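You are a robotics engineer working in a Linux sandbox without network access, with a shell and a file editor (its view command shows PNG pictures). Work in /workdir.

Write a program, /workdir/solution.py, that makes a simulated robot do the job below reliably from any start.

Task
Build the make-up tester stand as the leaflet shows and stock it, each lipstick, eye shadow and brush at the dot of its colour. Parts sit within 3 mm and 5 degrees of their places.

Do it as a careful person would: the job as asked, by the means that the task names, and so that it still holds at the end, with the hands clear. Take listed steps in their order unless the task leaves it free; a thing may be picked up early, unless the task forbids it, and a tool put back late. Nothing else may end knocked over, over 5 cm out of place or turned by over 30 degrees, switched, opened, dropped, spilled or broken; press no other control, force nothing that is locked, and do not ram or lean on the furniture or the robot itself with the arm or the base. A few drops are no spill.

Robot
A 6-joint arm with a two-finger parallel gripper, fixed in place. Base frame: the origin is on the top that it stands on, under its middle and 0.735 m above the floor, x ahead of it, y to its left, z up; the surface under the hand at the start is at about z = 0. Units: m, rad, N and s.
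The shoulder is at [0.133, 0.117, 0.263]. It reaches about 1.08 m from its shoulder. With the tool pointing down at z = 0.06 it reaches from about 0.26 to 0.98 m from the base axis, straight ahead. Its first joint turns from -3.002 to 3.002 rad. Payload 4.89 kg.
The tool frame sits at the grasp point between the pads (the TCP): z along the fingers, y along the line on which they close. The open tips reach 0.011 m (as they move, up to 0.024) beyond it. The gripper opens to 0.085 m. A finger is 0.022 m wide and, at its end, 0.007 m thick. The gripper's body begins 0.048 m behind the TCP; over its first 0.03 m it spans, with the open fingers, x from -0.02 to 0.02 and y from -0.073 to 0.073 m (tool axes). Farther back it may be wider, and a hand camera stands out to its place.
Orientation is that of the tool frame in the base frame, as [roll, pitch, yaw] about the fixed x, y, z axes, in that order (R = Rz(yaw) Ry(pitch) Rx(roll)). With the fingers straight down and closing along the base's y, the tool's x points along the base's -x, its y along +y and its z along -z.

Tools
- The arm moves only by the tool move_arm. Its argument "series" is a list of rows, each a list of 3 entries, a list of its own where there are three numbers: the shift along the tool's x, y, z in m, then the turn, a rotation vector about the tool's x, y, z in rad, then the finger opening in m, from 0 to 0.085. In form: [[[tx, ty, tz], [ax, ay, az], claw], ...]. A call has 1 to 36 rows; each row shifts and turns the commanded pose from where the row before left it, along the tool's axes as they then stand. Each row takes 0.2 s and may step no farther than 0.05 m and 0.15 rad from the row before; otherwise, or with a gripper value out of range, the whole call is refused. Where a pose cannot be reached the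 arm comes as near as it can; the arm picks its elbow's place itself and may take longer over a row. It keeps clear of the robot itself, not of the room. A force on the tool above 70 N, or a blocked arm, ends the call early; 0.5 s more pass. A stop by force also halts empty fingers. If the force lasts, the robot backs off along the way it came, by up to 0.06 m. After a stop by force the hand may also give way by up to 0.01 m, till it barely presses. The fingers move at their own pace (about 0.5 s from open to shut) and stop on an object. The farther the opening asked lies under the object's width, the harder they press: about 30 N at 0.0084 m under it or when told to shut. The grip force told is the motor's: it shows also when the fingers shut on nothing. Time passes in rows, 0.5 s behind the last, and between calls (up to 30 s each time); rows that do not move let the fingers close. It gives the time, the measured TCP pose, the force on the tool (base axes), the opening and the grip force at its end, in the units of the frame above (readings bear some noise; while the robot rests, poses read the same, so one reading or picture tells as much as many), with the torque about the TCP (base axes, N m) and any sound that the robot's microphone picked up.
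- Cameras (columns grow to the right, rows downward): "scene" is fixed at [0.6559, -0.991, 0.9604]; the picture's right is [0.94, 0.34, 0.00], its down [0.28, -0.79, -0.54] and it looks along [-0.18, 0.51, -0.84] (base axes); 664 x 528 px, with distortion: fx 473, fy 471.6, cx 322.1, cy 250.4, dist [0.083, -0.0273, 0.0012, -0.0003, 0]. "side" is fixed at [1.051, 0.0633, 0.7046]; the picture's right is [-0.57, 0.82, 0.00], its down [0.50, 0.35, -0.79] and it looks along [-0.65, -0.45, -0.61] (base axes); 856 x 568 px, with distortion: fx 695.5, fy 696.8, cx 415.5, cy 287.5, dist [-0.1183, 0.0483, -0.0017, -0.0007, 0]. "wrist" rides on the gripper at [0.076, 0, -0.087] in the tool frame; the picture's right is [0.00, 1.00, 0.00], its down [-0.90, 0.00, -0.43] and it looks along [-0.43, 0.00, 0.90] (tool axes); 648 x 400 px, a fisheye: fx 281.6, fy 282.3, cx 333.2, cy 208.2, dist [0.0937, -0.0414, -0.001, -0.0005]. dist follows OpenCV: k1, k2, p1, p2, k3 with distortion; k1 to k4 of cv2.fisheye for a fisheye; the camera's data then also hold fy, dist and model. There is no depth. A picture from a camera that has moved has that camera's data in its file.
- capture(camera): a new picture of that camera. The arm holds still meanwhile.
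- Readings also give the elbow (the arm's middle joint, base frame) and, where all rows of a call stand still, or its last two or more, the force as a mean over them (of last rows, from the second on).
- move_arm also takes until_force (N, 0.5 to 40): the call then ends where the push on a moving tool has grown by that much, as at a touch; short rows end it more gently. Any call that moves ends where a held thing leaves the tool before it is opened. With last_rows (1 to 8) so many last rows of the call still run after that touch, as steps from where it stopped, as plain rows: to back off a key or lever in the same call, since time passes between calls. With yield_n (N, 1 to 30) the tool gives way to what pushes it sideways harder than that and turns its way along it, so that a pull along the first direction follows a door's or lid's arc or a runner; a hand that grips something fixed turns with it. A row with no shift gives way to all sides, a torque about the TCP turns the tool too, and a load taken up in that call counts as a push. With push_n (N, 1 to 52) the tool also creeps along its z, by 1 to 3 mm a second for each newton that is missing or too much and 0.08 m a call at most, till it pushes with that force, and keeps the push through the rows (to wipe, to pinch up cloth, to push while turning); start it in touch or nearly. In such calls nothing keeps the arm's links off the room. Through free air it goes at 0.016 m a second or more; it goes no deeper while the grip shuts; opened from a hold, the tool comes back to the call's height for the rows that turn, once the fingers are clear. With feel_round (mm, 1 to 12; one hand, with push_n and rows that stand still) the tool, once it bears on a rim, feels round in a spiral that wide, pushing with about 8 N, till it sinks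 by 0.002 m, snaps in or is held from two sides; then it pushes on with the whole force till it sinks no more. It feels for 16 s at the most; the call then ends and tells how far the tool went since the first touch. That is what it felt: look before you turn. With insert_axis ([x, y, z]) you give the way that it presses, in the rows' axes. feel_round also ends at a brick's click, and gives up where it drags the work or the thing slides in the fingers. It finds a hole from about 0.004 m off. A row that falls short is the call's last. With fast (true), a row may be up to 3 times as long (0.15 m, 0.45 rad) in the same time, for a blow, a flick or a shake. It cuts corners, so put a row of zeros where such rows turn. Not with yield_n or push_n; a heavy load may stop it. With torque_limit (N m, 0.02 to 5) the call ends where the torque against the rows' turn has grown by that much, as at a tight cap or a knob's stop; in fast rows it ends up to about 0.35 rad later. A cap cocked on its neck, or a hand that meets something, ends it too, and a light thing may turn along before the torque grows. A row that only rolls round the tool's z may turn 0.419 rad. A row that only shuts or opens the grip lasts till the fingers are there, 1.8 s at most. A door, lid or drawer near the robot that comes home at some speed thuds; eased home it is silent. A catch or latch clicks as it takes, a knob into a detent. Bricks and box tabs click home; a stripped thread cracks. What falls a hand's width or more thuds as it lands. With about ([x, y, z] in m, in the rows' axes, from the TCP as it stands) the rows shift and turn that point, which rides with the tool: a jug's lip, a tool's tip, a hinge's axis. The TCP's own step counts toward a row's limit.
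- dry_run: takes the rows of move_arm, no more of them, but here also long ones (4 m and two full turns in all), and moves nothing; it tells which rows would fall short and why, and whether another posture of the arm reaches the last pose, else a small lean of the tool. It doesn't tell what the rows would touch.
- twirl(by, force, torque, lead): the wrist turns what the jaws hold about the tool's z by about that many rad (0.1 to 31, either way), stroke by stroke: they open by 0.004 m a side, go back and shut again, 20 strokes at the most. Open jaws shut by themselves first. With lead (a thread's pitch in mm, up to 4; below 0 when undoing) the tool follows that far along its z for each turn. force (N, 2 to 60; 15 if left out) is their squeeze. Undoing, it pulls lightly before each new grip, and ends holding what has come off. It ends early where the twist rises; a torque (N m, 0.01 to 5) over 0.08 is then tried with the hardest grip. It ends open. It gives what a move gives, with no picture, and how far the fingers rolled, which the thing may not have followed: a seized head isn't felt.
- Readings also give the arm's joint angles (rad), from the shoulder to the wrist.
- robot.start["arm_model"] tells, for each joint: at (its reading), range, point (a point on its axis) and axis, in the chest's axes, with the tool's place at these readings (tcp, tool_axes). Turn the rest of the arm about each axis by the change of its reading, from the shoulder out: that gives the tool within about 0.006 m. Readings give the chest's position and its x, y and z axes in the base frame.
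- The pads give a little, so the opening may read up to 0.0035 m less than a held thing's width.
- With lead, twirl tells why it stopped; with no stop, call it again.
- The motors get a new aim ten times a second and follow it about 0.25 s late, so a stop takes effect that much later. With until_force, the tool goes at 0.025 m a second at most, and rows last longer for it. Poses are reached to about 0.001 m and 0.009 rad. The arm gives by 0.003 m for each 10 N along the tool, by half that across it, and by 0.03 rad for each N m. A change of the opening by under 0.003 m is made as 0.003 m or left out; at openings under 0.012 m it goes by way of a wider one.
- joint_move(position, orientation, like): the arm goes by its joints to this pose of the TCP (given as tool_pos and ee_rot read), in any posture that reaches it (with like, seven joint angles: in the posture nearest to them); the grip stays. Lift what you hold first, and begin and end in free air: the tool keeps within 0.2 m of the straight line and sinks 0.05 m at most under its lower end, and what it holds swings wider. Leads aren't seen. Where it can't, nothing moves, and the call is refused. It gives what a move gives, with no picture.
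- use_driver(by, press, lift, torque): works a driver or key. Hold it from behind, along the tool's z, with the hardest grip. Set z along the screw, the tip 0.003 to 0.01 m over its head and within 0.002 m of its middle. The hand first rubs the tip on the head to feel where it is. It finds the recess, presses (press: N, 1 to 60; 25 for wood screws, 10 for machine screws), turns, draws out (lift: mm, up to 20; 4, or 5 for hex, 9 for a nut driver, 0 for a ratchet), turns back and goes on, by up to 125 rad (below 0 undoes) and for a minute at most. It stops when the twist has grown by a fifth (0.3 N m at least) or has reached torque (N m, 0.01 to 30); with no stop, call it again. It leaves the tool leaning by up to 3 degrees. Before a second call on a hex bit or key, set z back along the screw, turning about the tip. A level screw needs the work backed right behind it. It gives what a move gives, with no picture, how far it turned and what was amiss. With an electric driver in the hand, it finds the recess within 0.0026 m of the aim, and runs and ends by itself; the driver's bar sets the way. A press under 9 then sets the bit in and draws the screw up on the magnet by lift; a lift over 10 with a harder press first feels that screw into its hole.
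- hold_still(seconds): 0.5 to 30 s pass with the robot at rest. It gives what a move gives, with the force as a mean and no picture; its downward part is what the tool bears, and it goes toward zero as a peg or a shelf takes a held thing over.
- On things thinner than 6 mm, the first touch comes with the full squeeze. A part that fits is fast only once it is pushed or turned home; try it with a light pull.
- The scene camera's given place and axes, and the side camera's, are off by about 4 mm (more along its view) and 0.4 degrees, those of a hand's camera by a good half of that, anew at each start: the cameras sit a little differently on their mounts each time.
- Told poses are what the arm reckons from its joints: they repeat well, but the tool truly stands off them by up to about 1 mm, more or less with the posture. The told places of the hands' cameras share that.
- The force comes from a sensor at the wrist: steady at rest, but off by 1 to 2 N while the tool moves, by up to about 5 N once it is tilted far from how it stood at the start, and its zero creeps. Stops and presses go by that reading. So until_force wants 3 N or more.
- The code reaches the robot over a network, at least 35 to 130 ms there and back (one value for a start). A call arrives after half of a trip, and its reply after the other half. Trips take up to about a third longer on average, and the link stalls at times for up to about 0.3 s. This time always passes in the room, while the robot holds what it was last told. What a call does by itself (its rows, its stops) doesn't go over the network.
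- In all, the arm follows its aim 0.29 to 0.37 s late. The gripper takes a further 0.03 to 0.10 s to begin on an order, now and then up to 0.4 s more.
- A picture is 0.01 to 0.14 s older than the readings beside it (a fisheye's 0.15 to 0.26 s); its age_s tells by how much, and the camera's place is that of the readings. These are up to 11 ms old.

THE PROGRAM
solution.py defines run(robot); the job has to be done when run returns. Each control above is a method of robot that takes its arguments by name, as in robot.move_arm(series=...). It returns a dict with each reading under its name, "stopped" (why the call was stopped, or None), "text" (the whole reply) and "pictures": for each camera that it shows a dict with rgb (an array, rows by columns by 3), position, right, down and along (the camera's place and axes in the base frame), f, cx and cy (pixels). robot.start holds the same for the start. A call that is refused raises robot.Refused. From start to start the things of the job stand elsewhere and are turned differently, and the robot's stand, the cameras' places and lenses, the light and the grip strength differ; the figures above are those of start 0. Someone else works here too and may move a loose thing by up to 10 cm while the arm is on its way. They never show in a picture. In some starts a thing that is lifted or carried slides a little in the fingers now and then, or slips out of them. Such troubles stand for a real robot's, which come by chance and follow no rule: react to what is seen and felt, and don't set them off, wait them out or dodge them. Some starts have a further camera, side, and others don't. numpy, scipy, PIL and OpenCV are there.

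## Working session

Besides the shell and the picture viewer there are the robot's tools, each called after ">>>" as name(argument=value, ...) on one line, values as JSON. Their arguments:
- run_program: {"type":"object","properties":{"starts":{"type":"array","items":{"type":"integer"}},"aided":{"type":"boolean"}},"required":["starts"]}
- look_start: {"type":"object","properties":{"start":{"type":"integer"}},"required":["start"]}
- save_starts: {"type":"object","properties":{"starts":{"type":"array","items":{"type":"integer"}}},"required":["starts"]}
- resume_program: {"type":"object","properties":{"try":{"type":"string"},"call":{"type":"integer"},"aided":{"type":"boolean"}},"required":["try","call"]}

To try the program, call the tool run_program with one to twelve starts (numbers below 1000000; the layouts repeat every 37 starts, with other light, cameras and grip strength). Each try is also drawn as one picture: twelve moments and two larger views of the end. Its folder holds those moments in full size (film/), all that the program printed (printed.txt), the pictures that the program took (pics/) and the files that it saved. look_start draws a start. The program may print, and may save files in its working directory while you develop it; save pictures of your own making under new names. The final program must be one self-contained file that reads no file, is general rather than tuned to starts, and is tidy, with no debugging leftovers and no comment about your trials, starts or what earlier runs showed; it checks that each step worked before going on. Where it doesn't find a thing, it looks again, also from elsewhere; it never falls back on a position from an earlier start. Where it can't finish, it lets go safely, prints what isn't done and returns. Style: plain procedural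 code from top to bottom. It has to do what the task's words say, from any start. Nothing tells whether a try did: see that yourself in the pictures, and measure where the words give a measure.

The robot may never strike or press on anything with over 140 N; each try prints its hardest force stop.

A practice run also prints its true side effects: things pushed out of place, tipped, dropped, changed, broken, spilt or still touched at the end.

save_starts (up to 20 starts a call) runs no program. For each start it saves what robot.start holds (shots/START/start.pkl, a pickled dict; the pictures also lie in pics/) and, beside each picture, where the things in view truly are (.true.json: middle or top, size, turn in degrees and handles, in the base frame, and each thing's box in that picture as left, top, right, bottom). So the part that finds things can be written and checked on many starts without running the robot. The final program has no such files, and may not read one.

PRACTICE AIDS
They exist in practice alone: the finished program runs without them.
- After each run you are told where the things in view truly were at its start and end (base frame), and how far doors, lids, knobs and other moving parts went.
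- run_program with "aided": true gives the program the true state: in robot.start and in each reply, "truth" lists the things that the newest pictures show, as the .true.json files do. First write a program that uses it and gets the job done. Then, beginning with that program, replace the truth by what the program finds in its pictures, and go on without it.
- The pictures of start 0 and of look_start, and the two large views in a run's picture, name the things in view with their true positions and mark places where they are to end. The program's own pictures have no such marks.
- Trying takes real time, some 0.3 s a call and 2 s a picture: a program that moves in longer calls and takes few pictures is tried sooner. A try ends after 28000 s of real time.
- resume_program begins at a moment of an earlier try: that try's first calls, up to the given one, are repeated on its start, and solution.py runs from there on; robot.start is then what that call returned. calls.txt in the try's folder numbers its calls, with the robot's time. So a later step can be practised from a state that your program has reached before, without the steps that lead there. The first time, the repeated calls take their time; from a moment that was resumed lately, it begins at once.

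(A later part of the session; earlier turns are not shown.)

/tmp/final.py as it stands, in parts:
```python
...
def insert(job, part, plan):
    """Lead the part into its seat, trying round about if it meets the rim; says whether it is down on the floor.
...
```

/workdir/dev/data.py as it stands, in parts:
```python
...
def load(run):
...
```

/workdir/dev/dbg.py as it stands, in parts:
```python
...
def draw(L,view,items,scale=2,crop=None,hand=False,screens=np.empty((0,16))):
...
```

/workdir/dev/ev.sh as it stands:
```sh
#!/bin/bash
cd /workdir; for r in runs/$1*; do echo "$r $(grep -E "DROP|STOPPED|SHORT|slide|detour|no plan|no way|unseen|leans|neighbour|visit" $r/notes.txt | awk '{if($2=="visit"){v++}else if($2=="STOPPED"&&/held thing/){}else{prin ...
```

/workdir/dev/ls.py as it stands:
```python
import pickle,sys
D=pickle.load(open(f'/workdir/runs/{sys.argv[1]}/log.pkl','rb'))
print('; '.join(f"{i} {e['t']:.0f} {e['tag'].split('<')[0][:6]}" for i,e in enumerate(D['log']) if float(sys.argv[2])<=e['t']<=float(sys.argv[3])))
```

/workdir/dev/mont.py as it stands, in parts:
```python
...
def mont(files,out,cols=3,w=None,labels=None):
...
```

>>> run_program(starts=[72,73,74,75,76,77,78,79,80,81,82,83])

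```text
start 72: the program ran to its end; ended at 896 s after 487 calls; force stops 0; side effects: none; picture: runs/020_start72/film.png
truly, at the start (base frame, m): tester stand base middle [0.387, -0.468, 0.012], turned 18.0 degrees; lipstick riser middle [0.472, -0.803, 0.018], turned -89.0 degrees; beige lipstick middle [0.322, -0.182, 0.04], turned 63.0 degrees; pink lipstick middle [0.272, -0.153, 0.04], turned 91.0 degrees; orange lipstick middle [0.326, -0.082, 0.04], turned 91.0 degrees; red lipstick middle [0.263, -0.207, 0.04], turned -12.0 degrees; purple lipstick middle [0.319, -0.261, 0.04], turned 27.0 degrees; brown lipstick middle [0.261, -0.05, 0.04], turned -13.0 degrees; blue eye shadow middle [0.47, -0.112, 0.013], turned -17.0 degrees; teal eye shadow middle [0.427, -0.268, 0.013], turned -53.0 degrees; green eye shadow middle [0.419, -0.044, 0.013], turned -150.0 degrees; yellow eye shadow middle [0.452, -0.204, 0.013], turned -122.0 degrees; grey eye shadow middle [0.372, -0.152, 0.013], turned 2.0 degrees; bronzer brush middle [0.33, -0.746, 0.071], turned 94.0 degrees; blush brush middle [0.326, -0.696, 0.067], turned 94.0 degrees; eye brush middle [0.333, -0.796, 0.062], turned 94.0 degrees
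truly, at the end (base frame, m): tester stand base middle [0.387, -0.468, 0.012], turned 18.0 degrees; lipstick riser middle [0.365, -0.468, 0.031], turned 18.0 degrees; beige lipstick middle [0.286, -0.493, 0.066], turned 81.0 degrees; pink lipstick middle [0.317, -0.483, 0.066], turned 170.0 degrees; orange lipstick middle [0.349, -0.473, 0.066], turned 124.0 degrees; red lipstick middle [0.381, -0.462, 0.066], turned 36.0 degrees; purple lipstick middle [0.412, -0.452, 0.066], turned 45.0 degrees; brown lipstick middle [0.444, -0.442, 0.066], turned 21.0 degrees; blue eye shadow middle [0.309, -0.553, 0.026], turned -134.0 degrees; teal eye shadow middle [0.357, -0.537, 0.026], turned -81.0 degrees; green eye shadow middle [0.405, -0.522, 0.026], turned 167.0 degrees; yellow eye shadow middle [0.453, -0.505, 0.026], turned -135.0 degrees; grey eye shadow middle [0.502, -0.489, 0.026], turned 5.0 degrees; bronzer brush middle [0.473, -0.374, 0.072], turned 157.0 degrees; blush brush middle [0.484, -0.409, 0.068], turned 97.0 degrees; eye brush middle [0.495, -0.443, 0.063], turned -174.0 degrees
The stand is built and stocked.

start 73: the program ran to its end; ended at 898 s after 441 calls; force stops 0; side effects: none; picture: runs/020_start73/film.png
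truly, at the start (base frame, m): tester stand base middle [0.55, -0.053, 0.012], turned 38.0 degrees; lipstick riser middle [0.35, -0.309, 0.018], turned 51.0 degrees; beige lipstick middle [0.707, 0.226, 0.04], turned 45.0 degrees; pink lipstick middle [0.682, 0.284, 0.04], turned 14.0 degrees; orange lipstick middle [0.757, 0.249, 0.04], turned -28.0 degrees; red lipstick middle [0.582, 0.221, 0.04], turned -31.0 degrees; purple lipstick middle [0.676, 0.209, 0.04], turned -71.0 degrees; brown lipstick middle [0.751, 0.366, 0.04], turned -3.0 degrees; blue eye shadow middle [0.849, 0.169, 0.013], turned -49.0 degrees; teal eye shadow middle [0.664, 0.111, 0.013], turned 139.0 degrees; green eye shadow middle [0.832, 0.267, 0.013], turned 145.0 degrees; yellow eye shadow middle [0.766, 0.111, 0.013], turned 45.0 degrees; grey eye shadow middle [0.753, 0.18, 0.013], turned 45.0 degrees; bronzer brush middle [0.289, -0.189, 0.071], turned 51.0 degrees; blush brush middle [0.32, -0.15, 0.067], turned 51.0 degrees; eye brush middle [0.257, -0.227, 0.062], turned 51.0 degrees
truly, at the end (base frame, m): tester stand base middle [0.55, -0.053, 0.012], turned 38.0 degrees; lipstick riser middle [0.527, -0.06, 0.031], turned 38.0 degrees; beige lipstick middle [0.462, -0.11, 0.066], turned 23.0 degrees; pink lipstick middle [0.488, -0.09, 0.066], turned 52.0 degrees; orange lipstick middle [0.514, -0.07, 0.066], turned 10.0 degrees; red lipstick middle [0.54, -0.049, 0.066], turned 7.0 degrees; purple lipstick middle [0.566, -0.029, 0.066], turned -33.0 degrees; brown lipstick middle [0.592, -0.009, 0.066], turned 34.0 degrees; blue eye shadow middle [0.504, -0.16, 0.026], turned 33.0 degrees; teal eye shadow middle [0.543, -0.128, 0.026], turned 88.0 degrees; green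 eye shadow middle [0.584, -0.097, 0.026], turned 93.0 degrees; yellow eye shadow middle [0.625, -0.065, 0.026], turned 38.0 degrees; grey eye shadow middle [0.665, -0.033, 0.026], turned 84.0 degrees; bronzer brush middle [0.598, 0.064, 0.072], turned 164.0 degrees; blush brush middle [0.62, 0.036, 0.068], turned 44.0 degrees; eye brush middle [0.643, 0.007, 0.063], turned 73.0 degrees
The stand is built and stocked.

start 74: the program ran to its end; ended at 1084 s after 514 calls; force stops 0; side effects: none; picture: runs/020_start74/film.png
truly, at the start (base frame, m): tester stand base middle [0.409, -0.456, 0.012], turned 91.0 degrees; lipstick riser middle [0.499, -0.805, 0.018], turned -94.0 degrees; beige lipstick middle [0.312, -0.178, 0.04], turned -92.0 degrees; pink lipstick middle [0.228, -0.14, 0.036], turned -15.0 degrees; orange lipstick middle [0.34, -0.07, 0.04], turned 90.0 degrees; red lipstick middle [0.285, -0.21, 0.04], turned 90.0 degrees; purple lipstick middle [0.332, -0.241, 0.04], turned 142.0 degrees; brown lipstick middle [0.229, -0.057, 0.036], turned 133.0 degrees; blue eye shadow middle [0.486, -0.104, 0.013], turned -42.0 degrees; teal eye shadow middle [0.429, -0.26, 0.013], turned -175.0 degrees; green eye shadow middle [0.412, -0.065, 0.013], turned 143.0 degrees; yellow eye shadow middle [0.463, -0.18, 0.013], turned 90.0 degrees; grey eye shadow middle [0.405, -0.14, 0.013], turned 90.0 degrees; bronzer brush middle [0.356, -0.747, 0.071], turned 88.0 degrees; blush brush middle [0.358, -0.697, 0.067], turned 88.0 degrees; eye brush middle [0.354, -0.797, 0.062], turned 88.0 degrees
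truly, at the end (base frame, m): tester stand base middle [0.409, -0.456, 0.012], turned 91.0 degrees; lipstick riser middle [0.402, -0.478, 0.031], turned -89.0 degrees; beige lipstick middle [0.403, -0.561, 0.066], turned -166.0 degrees; pink lipstick middle [0.402, -0.528, 0.066], turned 106.0 degrees; orange lipstick middle [0.402, -0.495, 0.066], turned -179.0 degrees; red lipstick middle [0.401, -0.462, 0.066], turned 1.0 degrees; purple lipstick middle [0.401, -0.429, 0.066], turned 53.0 degrees; brown lipstick middle [0.401, -0.396, 0.066], turned -121.0 degrees; blue eye shadow middle [0.467, -0.556, 0.026], turned -131.0 degrees; teal eye shadow middle [0.466, -0.506, 0.026], turned -129.0 degrees; green eye shadow middle [0.465, -0.455, 0.026], turned 174.0 degrees; yellow eye shadow middle [0.464, -0.404, 0.026], turned 136.0 degrees; grey eye shadow middle [0.463, -0.353, 0.026], turned 152.0 degrees; bronzer brush middle [0.357, -0.747, 0.071], turned 88.0 degrees; blush brush middle [0.359, -0.697, 0.067], turned 88.0 degrees; eye brush middle [0.355, -0.797, 0.062], turned 88.0 degrees
Stopped: a step of the leaflet could not be finished
Not done: mirror, header, eye brush, blush brush, bronzer brush

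start 75: the program ran to its end; ended at 875 s after 434 calls; force stops 0; side effects: none; picture: runs/020_start75/film.png
truly, at the start (base frame, m): tester stand base middle [0.435, -0.449, 0.012], turned -91.0 degrees; lipstick riser middle [0.446, -0.755, 0.018], turned 93.0 degrees; beige lipstick middle [0.321, -0.168, 0.04], turned 43.0 degrees; pink lipstick middle [0.183, -0.136, 0.009], turned -88.0 degrees; orange lipstick middle [0.34, -0.07, 0.04], turned 90.0 degrees; red lipstick middle [0.264, -0.246, 0.04], turned -17.0 degrees; purple lipstick middle [0.307, -0.255, 0.04], turned 19.0 degrees; brown lipstick middle [0.266, -0.112, 0.04], turned 127.0 degrees; blue eye shadow middle [0.485, -0.102, 0.013], turned 50.0 degrees; teal eye shadow middle [0.397, -0.262, 0.013], turned 54.0 degrees; green eye shadow middle [0.405, -0.06, 0.013], turned 90.0 degrees; yellow eye shadow middle [0.463, -0.18, 0.013], turned 90.0 degrees; grey eye shadow middle [0.373, -0.132, 0.013], turned 74.0 degrees; bronzer brush middle [0.32, -0.707, 0.071], turned 93.0 degrees; blush brush middle [0.317, -0.657, 0.067], turned 93.0 degrees; eye brush middle [0.323, -0.757, 0.062], turned 93.0 degrees
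truly, at the end (base frame, m): tester stand base middle [0.435, -0.449, 0.012], turned -91.0 degrees; lipstick riser middle [0.443, -0.427, 0.031], turned 89.0 degrees; beige lipstick middle [0.445, -0.345, 0.066], turned -33.0 degrees; pink lipstick middle [0.444, -0.378, 0.066], turned -20.0 degrees; orange lipstick middle [0.444, -0.411, 0.066], turned 29.0 degrees; red lipstick middle [0.442, -0.444, 0.066], turned 87.0 degrees; purple lipstick middle [0.443, -0.477, 0.066], turned 122.0 degrees; brown lipstick middle [0.442, -0.51, 0.066], turned 51.0 degrees; blue eye shadow middle [0.381, -0.346, 0.026], turned 4.0 degrees; teal eye shadow middle [0.38, -0.397, 0.026], turned 99.0 degrees; green eye shadow middle [0.379, -0.448, 0.026], turned 31.0 degrees; yellow eye shadow middle [0.377, -0.499, 0.026], turned 134.0 degrees; grey eye shadow middle [0.377, -0.549, 0.026], turned -16.0 degrees; bronzer brush middle [0.494, -0.56, 0.072], turned 2.0 degrees; blush brush middle [0.458, -0.56, 0.068], turned -88.0 degrees; eye brush middle [0.422, -0.559, 0.063], turned -87.0 degrees
The stand is built and stocked.

start 76: the program ran to its end; ended at 803 s after 416 calls; force stops 0; side effects: none; picture: runs/020_start76/film.png
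truly, at the start (base frame, m): tester stand base middle [0.374, -0.481, 0.012], turned 5.0 degrees; lipstick riser middle [0.471, -0.814, 0.018], turned 82.0 degrees; beige lipstick middle [0.34, -0.19, 0.04], turned 90.0 degrees; pink lipstick middle [0.269, -0.218, 0.04], turned -174.0 degrees; orange lipstick middle [0.345, -0.149, 0.04], turned -142.0 degrees; red lipstick middle [0.228, -0.298, 0.036], turned -135.0 degrees; purple lipstick middle [0.301, -0.295, 0.04], turned -20.0 degrees; brown lipstick middle [0.275, -0.156, 0.04], turned 18.0 degrees; blue eye shadow middle [0.486, -0.136, 0.013], turned 145.0 degrees; teal eye shadow middle [0.386, -0.289, 0.013], turned -75.0 degrees; green eye shadow middle [0.405, -0.11, 0.013], turned 90.0 degrees; yellow eye shadow middle [0.459, -0.271, 0.013], turned 96.0 degrees; grey eye shadow middle [0.428, -0.176, 0.013], turned -94.0 degrees; bronzer brush middle [0.356, -0.744, 0.071], turned 82.0 degrees; blush brush middle [0.363, -0.694, 0.067], turned 82.0 degrees; eye brush middle [0.35, -0.793, 0.062], turned 82.0 degrees
truly, at the end (base frame, m): tester stand base middle [0.374, -0.481, 0.012], turned 5.0 degrees; lipstick riser middle [0.351, -0.476, 0.031], turned -175.0 degrees; beige lipstick middle [0.269, -0.484, 0.066], turned 35.0 degrees; pink lipstick middle [0.302, -0.48, 0.066], turned -109.0 degrees; orange lipstick middle [0.335, -0.478, 0.066], turned -138.0 degrees; red lipstick middle [0.368, -0.474, 0.066], turned -130.0 degrees; purple lipstick middle [0.4, -0.471, 0.066], turned -14.0 degrees; brown lipstick middle [0.433, -0.468, 0.066], turned 68.0 degrees; blue eye shadow middle [0.277, -0.547, 0.026], turned -162.0 degrees; teal eye shadow middle [0.328, -0.542, 0.026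], turned -117.0 degrees; green eye shadow middle [0.378, -0.537, 0.026], turned 66.0 degrees; yellow eye shadow middle [0.429, -0.533, 0.026], turned 56.0 degrees; grey eye shadow middle [0.48, -0.528, 0.026], turned -88.0 degrees; bronzer brush middle [0.477, -0.41, 0.072], turned 133.0 degrees; blush brush middle [0.48, -0.446, 0.068], turned 73.0 degrees; eye brush middle [0.484, -0.482, 0.063], turned -138.0 degrees
The stand is built and stocked.

start 77: the program ran to its end; ended at 946 s after 455 calls; force stops 0; side effects: none; picture: runs/020_start77/film.png
truly, at the start (base frame, m): tester stand base middle [0.561, 0.073, 0.012], turned 43.0 degrees; lipstick riser middle [0.402, -0.283, 0.018], turned -122.0 degrees; beige lipstick middle [0.778, 0.297, 0.04], turned 45.0 degrees; pink lipstick middle [0.689, 0.312, 0.04], turned -36.0 degrees; orange lipstick middle [0.777, 0.351, 0.04], turned 64.0 degrees; red lipstick middle [0.643, 0.284, 0.04], turned -86.0 degrees; purple lipstick middle [0.689, 0.252, 0.04], turned -63.0 degrees; brown lipstick middle [0.774, 0.412, 0.04], turned 84.0 degrees; blue eye shadow middle [0.906, 0.251, 0.013], turned 15.0 degrees; teal eye shadow middle [0.767, 0.194, 0.013], turned 45.0 degrees; green eye shadow middle [0.898, 0.344, 0.013], turned -95.0 degrees; yellow eye shadow middle [0.837, 0.182, 0.013], turned 45.0 degrees; grey eye shadow middle [0.824, 0.251, 0.013], turned 45.0 degrees; bronzer brush middle [0.352, -0.134, 0.071], turned 50.0 degrees; blush brush middle [0.384, -0.096, 0.067], turned 50.0 degrees; eye brush middle [0.32, -0.173, 0.062], turned 50.0 degrees
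truly, at the end (base frame, m): tester stand base middle [0.561, 0.073, 0.012], turned 43.0 degrees; lipstick riser middle [0.54, 0.064, 0.031], turned -137.0 degrees; beige lipstick middle [0.48, 0.008, 0.066], turned 42.0 degrees; pink lipstick middle [0.504, 0.031, 0.066], turned -39.0 degrees; orange lipstick middle [0.528, 0.053, 0.066], turned 56.0 degrees; red lipstick middle [0.553, 0.075, 0.066], turned -44.0 degrees; purple lipstick middle [0.577, 0.098, 0.066], turned -20.0 degrees; brown lipstick middle [0.601, 0.12, 0.066], turned 126.0 degrees; blue eye shadow middle [0.524, -0.036, 0.026], turned -11.0 degrees; teal eye shadow middle [0.561, -0.003, 0.026], turned 12.0 degrees; green eye shadow middle [0.599, 0.032, 0.026], turned 97.0 degrees; yellow eye shadow middle [0.636, 0.067, 0.026], turned 34.0 degrees; grey eye shadow middle [0.674, 0.102, 0.026], turned 88.0 degrees; bronzer brush middle [0.6, 0.194, 0.072], turned 137.0 degrees; blush brush middle [0.625, 0.167, 0.068], turned 91.0 degrees; eye brush middle [0.649, 0.14, 0.063], turned 6.0 degrees
The stand is built and stocked.

start 78: the program ran to its end; ended at 892 s after 463 calls; force stops 0; side effects: none; picture: runs/020_start78/film.png
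truly, at the start (base frame, m): tester stand base middle [0.394, -0.506, 0.012], turned -11.0 degrees; lipstick riser middle [0.47, -0.829, 0.018], turned -88.0 degrees; beige lipstick middle [0.286, -0.175, 0.04], turned -95.0 degrees; pink lipstick middle [0.229, -0.22, 0.036], turned 50.0 degrees; orange lipstick middle [0.34, -0.12, 0.04], turned 90.0 degrees; red lipstick middle [0.226, -0.291, 0.036], turned -73.0 degrees; purple lipstick middle [0.359, -0.243, 0.04], turned -77.0 degrees; brown lipstick middle [0.227, -0.099, 0.036], turned 95.0 degrees; blue eye shadow middle [0.463, -0.15, 0.013], turned 90.0 degrees; teal eye shadow middle [0.404, -0.291, 0.013], turned -13.0 degrees; green eye shadow middle [0.405, -0.068, 0.013], turned -69.0 degrees; yellow eye shadow middle [0.463, -0.23, 0.013], turned 90.0 degrees; grey eye shadow middle [0.405, -0.19, 0.013], turned 90.0 degrees; bronzer brush middle [0.348, -0.756, 0.071], turned 95.0 degrees; blush brush middle [0.343, -0.706, 0.067], turned 95.0 degrees; eye brush middle [0.353, -0.805, 0.062], turned 95.0 degrees
truly, at the end (base frame, m): tester stand base middle [0.394, -0.506, 0.012], turned -11.0 degrees; lipstick riser middle [0.374, -0.494, 0.031], turned 169.0 degrees; beige lipstick middle [0.293, -0.478, 0.066], turned -31.0 degrees; pink lipstick middle [0.326, -0.485, 0.066], turned 100.0 degrees; orange lipstick middle [0.359, -0.491, 0.066], turned 94.0 degrees; red lipstick middle [0.391, -0.498, 0.066], turned -84.0 degrees; purple lipstick middle [0.423, -0.504, 0.066], turned -73.0 degrees; brown lipstick middle [0.456, -0.51, 0.066], turned 113.0 degrees; blue eye shadow middle [0.284, -0.542, 0.026], turned 139.0 degrees; teal eye shadow middle [0.333, -0.551, 0.026],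 turned 111.0 degrees; green eye shadow middle [0.383, -0.561, 0.026], turned -110.0 degrees; yellow eye shadow middle [0.433, -0.571, 0.026], turned 34.0 degrees; grey eye shadow middle [0.483, -0.581, 0.026], turned 80.0 degrees; bronzer brush middle [0.514, -0.466, 0.072], turned 114.0 degrees; blush brush middle [0.507, -0.502, 0.068], turned 85.0 degrees; eye brush middle [0.5, -0.537, 0.063], turned -66.0 degrees
The stand is built and stocked.

start 79: the program ran to its end; ended at 882 s after 442 calls; force stops 0; side effects: none; picture: runs/020_start79/film.png
truly, at the start (base frame, m): tester stand base middle [0.49, -0.393, 0.012], turned 97.0 degrees; lipstick riser middle [0.139, -0.451, 0.018], turned -5.0 degrees; beige lipstick middle [0.779, -0.32, 0.04], turned 146.0 degrees; pink lipstick middle [0.707, -0.268, 0.04], turned 26.0 degrees; orange lipstick middle [0.83, -0.34, 0.04], turned 0.0 degrees; red lipstick middle [0.705, -0.226, 0.036], turned -156.0 degrees; purple lipstick middle [0.681, -0.307, 0.04], turned -95.0 degrees; brown lipstick middle [0.815, -0.268, 0.04], turned 3.0 degrees; blue eye shadow middle [0.82, -0.476, 0.013], turned -35.0 degrees; teal eye shadow middle [0.68, -0.405, 0.013], turned 0.0 degrees; green eye shadow middle [0.866, -0.397, 0.013], turned 148.0 degrees; yellow eye shadow middle [0.72, -0.463, 0.013], turned 0.0 degrees; grey eye shadow middle [0.76, -0.405, 0.013], turned 0.0 degrees; bronzer brush middle [0.206, -0.334, 0.071], turned -5.0 degrees; blush brush middle [0.255, -0.339, 0.067], turned -5.0 degrees; eye brush middle [0.156, -0.329, 0.062], turned -5.0 degrees
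truly, at the end (base frame, m): tester stand base middle [0.49, -0.393, 0.012], turned 97.0 degrees; lipstick riser middle [0.485, -0.416, 0.031], turned -83.0 degrees; beige lipstick middle [0.495, -0.498, 0.066], turned 48.0 degrees; pink lipstick middle [0.49, -0.466, 0.066], turned 62.0 degrees; orange lipstick middle [0.487, -0.433, 0.066], turned 40.0 degrees; red lipstick middle [0.483, -0.4, 0.066], turned -179.0 degrees; purple lipstick middle [0.479, -0.367, 0.066], turned -43.0 degrees; brown lipstick middle [0.475, -0.334, 0.066], turned 85.0 degrees; blue eye shadow middle [0.558, -0.487, 0.026], turned -103.0 degrees; teal eye shadow middle [0.552, -0.437, 0.026], turned 21.0 degrees; green eye shadow middle [0.545, -0.387, 0.026], turned 64.0 degrees; yellow eye shadow middle [0.539, -0.336, 0.026], turned 72.0 degrees; grey eye shadow middle [0.533, -0.285, 0.026], turned 52.0 degrees; bronzer brush middle [0.415, -0.291, 0.072], turned -178.0 degrees; blush brush middle [0.451, -0.287, 0.068], turned 17.0 degrees; eye brush middle [0.487, -0.282, 0.063], turned 47.0 degrees
The stand is built and stocked.

start 80: the program ran to its end; ended at 1143 s after 556 calls; force stops 0; side effects: none; picture: runs/020_start80/film.png
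truly, at the start (base frame, m): tester stand base middle [0.527, -0.022, 0.012], turned -68.0 degrees; lipstick riser middle [0.351, -0.287, 0.018], turned 42.0 degrees; beige lipstick middle [0.711, 0.231, 0.04], turned 42.0 degrees; pink lipstick middle [0.674, 0.272, 0.04], turned 42.0 degrees; orange lipstick middle [0.76, 0.265, 0.04], turned 152.0 degrees; red lipstick middle [0.602, 0.208, 0.04], turned -82.0 degrees; purple lipstick middle [0.694, 0.191, 0.04], turned 99.0 degrees; brown lipstick middle [0.726, 0.35, 0.04], turned -171.0 degrees; blue eye shadow middle [0.823, 0.167, 0.013], turned 42.0 degrees; teal eye shadow middle [0.66, 0.122, 0.013], turned 118.0 degrees; green eye shadow middle [0.842, 0.237, 0.013], turned -179.0 degrees; yellow eye shadow middle [0.754, 0.078, 0.013], turned -169.0 degrees; grey eye shadow middle [0.747, 0.16, 0.013], turned -15.0 degrees; bronzer brush middle [0.309, -0.159, 0.071], turned 42.0 degrees; blush brush middle [0.346, -0.125, 0.067], turned 42.0 degrees; eye brush middle [0.272, -0.192, 0.062], turned 42.0 degrees
truly, at the end (base frame, m): tester stand base middle [0.527, -0.022, 0.012], turned -68.0 degrees; lipstick riser middle [0.527, 0.001, 0.031], turned 112.0 degrees; beige lipstick middle [0.497, 0.078, 0.066], turned -47.0 degrees; pink lipstick middle [0.509, 0.047, 0.066], turned -27.0 degrees; orange lipstick middle [0.521, 0.017, 0.066], turned 83.0 degrees; red lipstick middle [0.534, -0.015, 0.066], turned -46.0 degrees; purple lipstick middle [0.546, -0.045, 0.066], turned 136.0 degrees; brown lipstick middle [0.557, -0.075, 0.066], turned 122.0 degrees; blue eye shadow middle [0.437, 0.052, 0.026], turned 19.0 degrees; teal eye shadow middle [0.456, 0.005, 0.026], turned 5.0 degrees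; green eye shadow middle [0.476, -0.042, 0.026], turned -157.0 degrees; yellow eye shadow middle [0.494, -0.09, 0.026], turned -103.0 degrees; grey eye shadow middle [0.512, -0.138, 0.026], turned -83.0 degrees; bronzer brush middle [0.626, -0.101, 0.072], turned 63.0 degrees; blush brush middle [0.591, -0.115, 0.068], turned -101.0 degrees; eye brush middle [0.559, -0.128, 0.063], turned -87.0 degrees
The stand is built and stocked.

start 81: the program ran to its end; ended at 949 s after 488 calls; force stops 0; side effects: none; picture: runs/020_start81/film.png
truly, at the start (base frame, m): tester stand base middle [0.403, -0.436, 0.012], turned 90.0 degrees; lipstick riser middle [0.45, -0.744, 0.018], turned 90.0 degrees; beige lipstick middle [0.34, -0.14, 0.04], turned 90.0 degrees; pink lipstick middle [0.285, -0.14, 0.04], turned 90.0 degrees; orange lipstick middle [0.34, -0.07, 0.04], turned 90.0 degrees; red lipstick middle [0.282, -0.224, 0.04], turned 94.0 degrees; purple lipstick middle [0.363, -0.264, 0.04], turned 137.0 degrees; brown lipstick middle [0.299, -0.009, 0.04], turned -124.0 degrees; blue eye shadow middle [0.463, -0.1, 0.013], turned 90.0 degrees; teal eye shadow middle [0.405, -0.22, 0.013], turned 90.0 degrees; green eye shadow middle [0.426, -0.041, 0.013], turned -103.0 degrees; yellow eye shadow middle [0.463, -0.18, 0.013], turned 90.0 degrees; grey eye shadow middle [0.405, -0.14, 0.013], turned 90.0 degrees; bronzer brush middle [0.327, -0.69, 0.071], turned 90.0 degrees; blush brush middle [0.326, -0.64, 0.067], turned 90.0 degrees; eye brush middle [0.327, -0.74, 0.062], turned 90.0 degrees
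truly, at the end (base frame, m): tester stand base middle [0.403, -0.436, 0.012], turned 90.0 degrees; lipstick riser middle [0.395, -0.429, 0.035], turned 90.0 degrees; beige lipstick middle [0.396, -0.54, 0.053], turned -48.0 degrees; pink lipstick middle [0.395, -0.512, 0.067], turned 180.0 degrees; orange lipstick middle [0.395, -0.48, 0.068], turned 165.0 degrees; red lipstick middle [0.395, -0.446, 0.069], turned -146.0 degrees; purple lipstick middle [0.395, -0.414, 0.07], turned 49.0 degrees; brown lipstick middle [0.395, -0.38, 0.071], turned -48.0 degrees; blue eye shadow middle [0.46, -0.537, 0.026], turned 15.0 degrees; teal eye shadow middle [0.459, -0.487, 0.026], turned 136.0 degrees; green eye shadow middle [0.459, -0.436, 0.026], turned -148.0 degrees; yellow eye shadow middle [0.459, -0.385, 0.026], turned 135.0 degrees; grey eye shadow middle [0.458, -0.334, 0.026], turned 151.0 degrees; bronzer brush middle [0.34, -0.327, 0.072], turned 121.0 degrees; blush brush middle [0.376, -0.326, 0.068], turned -121.0 degrees; eye brush middle [0.413, -0.327, 0.063], turned 77.0 degrees
The stand is built and stocked.

start 82: the program ran to its end; ended at 842 s after 425 calls; force stops 0; side effects: none; picture: runs/020_start82/film.png
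truly, at the start (base frame, m): tester stand base middle [0.282, -0.5, 0.012], turned 80.0 degrees; lipstick riser middle [0.43, -0.818, 0.018], turned 102.0 degrees; beige lipstick middle [0.267, -0.244, 0.04], turned 161.0 degrees; pink lipstick middle [0.235, -0.19, 0.04], turned 90.0 degrees; orange lipstick middle [0.306, -0.135, 0.04], turned 146.0 degrees; red lipstick middle [0.224, -0.321, 0.04], turned 55.0 degrees; purple lipstick middle [0.291, -0.282, 0.04], turned 21.0 degrees; brown lipstick middle [0.23, -0.073, 0.04], turned 63.0 degrees; blue eye shadow middle [0.438, -0.169, 0.013], turned -45.0 degrees; teal eye shadow middle [0.344, -0.293, 0.013], turned -85.0 degrees; green eye shadow middle [0.353, -0.093, 0.013], turned 81.0 degrees; yellow eye shadow middle [0.413, -0.23, 0.013], turned 90.0 degrees; grey eye shadow middle [0.355, -0.19, 0.013], turned 90.0 degrees; bronzer brush middle [0.298, -0.791, 0.071], turned 102.0 degrees; blush brush middle [0.287, -0.742, 0.067], turned 102.0 degrees; eye brush middle [0.309, -0.84, 0.062], turned 102.0 degrees
truly, at the end (base frame, m): tester stand base middle [0.282, -0.5, 0.012], turned 80.0 degrees; lipstick riser middle [0.271, -0.521, 0.031], turned 80.0 degrees; beige lipstick middle [0.257, -0.603, 0.066], turned 152.0 degrees; pink lipstick middle [0.262, -0.57, 0.066], turned -160.0 degrees; orange lipstick middle [0.268, -0.538, 0.066], turned -119.0 degrees; red lipstick middle [0.274, -0.505, 0.066], turned 120.0 degrees; purple lipstick middle [0.279, -0.473, 0.066], turned 86.0 degrees; brown lipstick middle [0.285, -0.44, 0.066], turned 158.0 degrees; blue eye shadow middle [0.32, -0.61, 0.026], turned -130.0 degrees; teal eye shadow middle [0.329, -0.561, 0.026], turned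 -50.0 degrees; green eye shadow middle [0.337, -0.511, 0.026], turned 131.0 degrees; yellow eye shadow middle [0.346, -0.46, 0.026], turned 125.0 degrees; grey eye shadow middle [0.355, -0.41, 0.026], turned 140.0 degrees; bronzer brush middle [0.24, -0.382, 0.072], turned 108.0 degrees; blush brush middle [0.275, -0.388, 0.068], turned 93.0 degrees; eye brush middle [0.311, -0.394, 0.063], turned 48.0 degrees
The stand is built and stocked.

start 83: the program ran to its end; ended at 994 s after 491 calls; force stops 0; side effects: none; picture: runs/020_start83/film.png
truly, at the start (base frame, m): tester stand base middle [0.546, -0.039, 0.012], turned 108.0 degrees; lipstick riser middle [0.34, -0.325, 0.018], turned 43.0 degrees; beige lipstick middle [0.675, 0.221, 0.04], turned -120.0 degrees; pink lipstick middle [0.668, 0.265, 0.04], turned 45.0 degrees; orange lipstick middle [0.735, 0.255, 0.04], turned -49.0 degrees; red lipstick middle [0.629, 0.244, 0.04], turned 104.0 degrees; purple lipstick middle [0.631, 0.162, 0.04], turned 171.0 degrees; brown lipstick middle [0.64, 0.321, 0.036], turned 93.0 degrees; blue eye shadow middle [0.822, 0.168, 0.013], turned 45.0 degrees; teal eye shadow middle [0.695, 0.077, 0.013], turned 95.0 degrees; green eye shadow middle [0.819, 0.247, 0.013], turned 93.0 degrees; yellow eye shadow middle [0.766, 0.111, 0.013], turned 45.0 degrees; grey eye shadow middle [0.727, 0.171, 0.013], turned 153.0 degrees; bronzer brush middle [0.296, -0.198, 0.071], turned 43.0 degrees; blush brush middle [0.332, -0.163, 0.067], turned 43.0 degrees; eye brush middle [0.259, -0.232, 0.062], turned 43.0 degrees
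truly, at the end (base frame, m): tester stand base middle [0.546, -0.039, 0.012], turned 108.0 degrees; lipstick riser middle [0.545, -0.062, 0.031], turned 108.0 degrees; beige lipstick middle [0.57, -0.14, 0.066], turned -132.0 degrees; pink lipstick middle [0.56, -0.11, 0.066], turned -13.0 degrees; orange lipstick middle [0.55, -0.078, 0.066], turned -167.0 degrees; red lipstick middle [0.54, -0.047, 0.066], turned 31.0 degrees; purple lipstick middle [0.53, -0.014, 0.066], turned -155.0 degrees; brown lipstick middle [0.52, 0.017, 0.066], turned 22.0 degrees; blue eye shadow middle [0.63, -0.119, 0.026], turned -102.0 degrees; teal eye shadow middle [0.615, -0.071, 0.026], turned 128.0 degrees; green eye shadow middle [0.599, -0.022, 0.026], turned 66.0 degrees; yellow eye shadow middle [0.584, 0.027, 0.026], turned 77.0 degrees; grey eye shadow middle [0.567, 0.076, 0.026], turned -160.0 degrees; bronzer brush middle [0.453, 0.047, 0.072], turned -148.0 degrees; blush brush middle [0.487, 0.058, 0.068], turned 76.0 degrees; eye brush middle [0.522, 0.069, 0.063], turned 106.0 degrees
The stand is built and stocked.
```

```bash
cd /workdir; dev/ev.sh 020; echo; awk '/===== riser/{c=1} c&&n++<34' runs/020_start81/notes.txt | cut -c1-230; python3 dev/ls.py 020_start81 60 190
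```

```text
runs/020_start72 | 316.3 slide 0.209  | 327.1 slide 0.4648  | 583.3 SHORT (np.float64(0.003744455198488445),  | 688.7 slide 0.1442  | 699.3 slide 0.0571  | 709.9 slide 0.0582  | 720.5 slide -0.098  | 731.1 slide -0.0315  | 741.7 slide -0.2319  | 752.4 slide -0.4426  visits 2
runs/020_start73 | 107.5 SHORT (np.float64(0.003032561450705919),  | 211.0 SHORT (np.float64(0.0033379386433880567),  | 614.3 SHORT (np.float64(0.003938651230601845),  | 787.2 SHORT (np.float64(0.003983010775694758),  visits 3
runs/020_start74 | 57.1 SHORT (np.float64(0.0034171075309900783),  | 74.5 SHORT (np.float64(0.0034815609626912204),  | 624.2 DROP mirror  | 882.4 no plan  | 1058.5 SHORT (np.float64(0.003202524737024919),  visits 34
runs/020_start75 | 153.4 detour False  | 153.4 no plan  visits 5
runs/020_start76 | 694.9 slide 0.5158  visits 2
runs/020_start77 | 794.1 slide -1.4566  visits 2
runs/020_start78 | 680.1 slide 0.4611  | 691.7 slide 0.4682  | 702.9 slide 0.3243  | 714.1 slide 0.9751  | 725.5 slide 0.386  | 736.8 slide 0.5561  | 747.9 slide 1.2756  visits 2
runs/020_start79 | 227.9 slide 3.0723  | 473.4 DROP yellow  visits 3
runs/020_start80 | 142.6 DROP riser  | 191.6 DROP riser  visits 8
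runs/020_start81 | 153.6 slide -1.2525  | 165.4 slide -1.1524  | 177.2 slide -1.6512  | 189.1 slide -1.2529  | 323.3 slide 3.9029  | 372.8 slide 5.5011  | 423.5 slide 6.4431  | 434.6 slide 0.713  visits 2
runs/020_start82 | 730.6 slide 1.1287  | 741.8 slide 1.0945  visits 2
runs/020_start83 | 865.4 leans? bronzer  visits 3

  68.7 ===== riser
  78.2 confirm riser [0.4218, 0.8106, -0.0009] 0.9117 0.9007 0.6944
  82.8 confirm riser [2.6133, -2.6636, -0.0013] 0.7342 0.6615 0.6051
  82.8 confirm riser [-2.9124, 2.4963, -0.615] 0.8096 0.5056 0.4273
  82.8 plan riser 0.0706 0.0 [0.0, 0.0, 31.7098] 0.044 at [449.9157, -743.7677, 3.902] [0.0009, -0.0004]
  89.6 grip None [-0.018, -0.0444, 0.0118] 0.03 20.6 [-0.4, -0.1, 0.8]
  91.3 lifted 0.03 -1.7
  97.4 hold [2.39, 0.06, 0.02, 0.01, -0.03, -0.24, 0.8, 0.52] [2.5, 0.08, 0.01, 0.01, -0.19, -0.2, 0.79, 0.51]
  97.4 host base [-0.0845, 0.0074, 0.0052] [0.0, -0.0, 0.0154] 1.0 0.3438
 102.4 touch 4 True [-0.9601, -0.0593, 2.3187] [-0.4, 0.5, 1.3] [-0.08, -0.04, 0.0]
 103.5 touch 12 True [0.1084, 0.1004, 2.1185] [-0.2, -0.2, 0.3] [-0.19, -0.09, 0.02]
 110.9 host base [0.2376, -0.2432, 0.0465] [-0.0001, -0.0001, -0.0732] 1.0 0.5312
 110.9 sits? riser [-0.2177, -0.7733, 2.4726] 1.6503 0.7484 0.7515 0.5898
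 110.9 ===== beige lipstick
 117.0 confirm beige lipstick [-0.1469, 0.7419, -0.0] 0.7464 0.7362 0.7362
 120.9 confirm beige lipstick [0.1061, -0.7965, 0.0] 0.8192 0.5476 0.5476
 120.9 confirm beige lipstick [0.3457, 0.2322, -1.2333] 0.7722 0.6597 0.6597
 120.9 plan beige lipstick 0.3259 0.0 [0.0, 0.0, 43.3934] 0.032 at [339.9806, -139.9733, 3.6388] [0.0002, 0.0004]
 129.2 grip None [-0.0499, 0.2669, -0.0679] 0.0178 17.7 [-0.5, -0.1, 1.7]
 131.1 lifted 0.0178 -0.2
 140.9 hold [0.41, 0.02, 0.01, 0.05, 0.01, 0.0, 0.62, 0.44] [-1.99, 0.02, 0.04, -0.01, 2.55, 0.02, 0.57, 0.41]
 140.9 host base [0.1818, 0.2239, 0.0129] [-0.0001, 0.0, 0.0265] 1.0 0.4479
 140.9 host riser [-0.6738, -1.1923, 0.0024] [0.0, -0.0, 0.3367] 0.7141 0.4677
 146.7 touch 4 False [-0.1144, -0.449, -8.2543] [-0.4, 0.1, 0.0] [-0.01, -0.07, 0.0]
 151.7 touch 4 False [-0.5819, -0.0004, 12.7475] [-0.6, -0.1, 0.1] [0.03, -0.09, -0.01]
 153.6 slide -1.2525
 153.6 hold [0.18, -0.11, 0.01, 0.02, 0.05, 0.0, 0.59, 0.42] [-0.05, -0.11, 0.01, 0.02, 0.37, 0.0, 0.58, 0.42]
 153.6 host base [-0.3317, 0.0195, 0.0026] [-0.0, 0.0, 0.0038] 1.0 0.4297
 153.6 host riser [-0.1456, 0.1779, 0.0111] [0.0, 0.0, 0.1077] 0.7316 0.3284
 158.5 touch 4 False [-0.1326, -0.2636, -8.0524] [-0.4, -0.2, 0.2] [0.04, -0.06, 0.01]
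 163.5 touch 4 False [-0.4052, 0.2892, 12.8476] [-0.5, 0.3, 0.2] [-0.05, -0.07, 0.0]
 165.4 slide -1.1524
 165.4 hold [0.37, -0.03, 0.01, 0.02, 0.04, -0.0, 0.59, 0.42] [0.08, 0.03, 0.01, 0.04, 0.43, -0.0, 0.6, 0.42]
 165.4 host base [0.3239, -0.0052, 0.0033] [-0.0, 0.0, 0.0101] 1.0 0.4297
8 62 view_f; 9 69 view_f; 10 78 side_v; 11 83 come_n; 12 97 aim; 13 107 put_in; 14 111 side_v; 15 117 side_v; 16 121 come_n; 17 141 aim; 18 154 insert; 19 165 insert; 20 177 insert; 21 189 insert
```

```bash
cd /workdir; awk '/===== mirror/{c=1} c' runs/020_start74/notes.txt | awk '!($2=="sight" && $(NF-1)<0.44) && !($2=="confirm" && $3!="mirror")' | head -50 | cut -c1-200
```

```text
 601.2 ===== mirror
 607.9 confirm mirror [-0.2833, 0.8592, -0.0] 0.3 0.7123 0.4274
 611.4 confirm mirror [0.0518, -2.0924, -0.0] 0.3 0.6648 0.6648
 611.4 confirm mirror [0.6098, 1.5231, -0.308] 0.3 0.7465 0.5571
 611.4 plan mirror 0.2138 0.0 [0.0, 0.0, 101.3934] 0.018 at [297.3731, -795.1611, 2.7951] [-0.0359, -0.0028]
 618.5 grip None [0.3566, 0.4733, -0.3593] 0.0041 28.3 [-1.2, -0.5, 1.2]
 620.6 lifted 0.0041 -1.4
 624.2 STOPPED stopped in row 15: the held thing left the tool; the commanded pose is now the measured one
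 624.2 DROP mirror [0.3025, -0.5703, 0.2033]
 625.5 visit [0.3027, -0.5701, 0.0]
 636.5 visit [0.4754, -0.4986, 0.0]
 648.0 visit [0.4764, -0.2736, 0.0]
 663.8 visit [0.2464, -0.2725, 0.0]
 680.4 visit [0.3027, -0.5701, 0.0]
 692.0 visit [0.4754, -0.4986, 0.0]
 703.4 visit [0.4764, -0.2736, 0.0]
 718.7 visit [0.2464, -0.2725, 0.0]
 732.1 visit [0.4744, -0.7236, 0.0]
 745.7 visit [0.2444, -0.7225, 0.0]
 759.5 visit [0.4774, -0.0486, 0.0]
 776.1 visit [0.2474, -0.0475, 0.0]
 790.5 visit [0.4734, -0.9486, 0.0]
 808.7 visit [0.2434, -0.9475, 0.0]
 823.4 ===== mirror
 823.4 visit [0.3027, -0.5701, 0.0]
 836.6 visit [0.4754, -0.4986, 0.0]
 850.1 visit [0.4764, -0.2736, 0.0]
 866.0 visit [0.2464, -0.2725, 0.0]
 882.4 sight mirror [0.049, -0.2168, 0.0526] 0.9994 0.7776 0.3 0.4915 0.3157
 882.4 sight mirror [0.0319, -0.2167, 0.0529] 0.9993 0.6392 0.3 0.4516 0.2728
 882.4 no plan
 882.4 visit [0.4754, -0.4986, 0.0]
 894.9 visit [0.2454, -0.4975, 0.0]
 906.5 visit [0.4764, -0.2736, 0.0]
 919.1 visit [0.2464, -0.2725, 0.0]
 937.9 visit [0.4754, -0.4986, 0.0]
 953.3 visit [0.2454, -0.4975, 0.0]
 964.0 visit [0.4764, -0.2736, 0.0]
 976.6 visit [0.2464, -0.2725, 0.0]
 990.8 visit [0.4744, -0.7236, 0.0]
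1004.2 visit [0.2444, -0.7225, 0.0]
1015.4 visit [0.4774, -0.0486, 0.0]
1031.6 visit [0.2474, -0.0475, 0.0]
1047.4 visit [0.4734, -0.9486, 0.0]
1058.5 SHORT (np.float64(0.003202524737024919), np.float64(0.006063583846472166)) [-1.332, 1.155, 0.0, 0.415, 1.857, 1.487, 2.34] t: 1058.5 tool_pos: [0.4331, -0.8815, 0.2311] ee_rot: [2.99, -0.256, -
1065.9 visit [0.2434, -0.9475, 0.0]
```

```bash
cd /workdir; cat > /tmp/v.py <<'E'
import sys; sys.path.insert(0,'/workdir/dev')
from data import *
job,D,V=load('020_start81'); t=job.riser
ims=[]
for i in (10,11,12,13,14):
    e=D['log'][i]; n=D['log'][i+1]
    pose=e['hand']@n['hold'] if e['load'] else (D['log'][15]['poses']['riser'] if i>12 else D['log'][11]['poses']['riser'])
    ims.append(draw(L,V[i],[(t.shape,pose)],1.0))
job,D,V=load('020_start74')
i=[i for i,e in enumerate(D['log']) if e['t']>626][0]
ims.append(cv2.imread(V[i+1].file))
mont(ims,'/workdir/v/a.png',3,None,[10,11,12,13,14,'74'])
E
python3 /tmp/v.py
```

```text
(no output)
```

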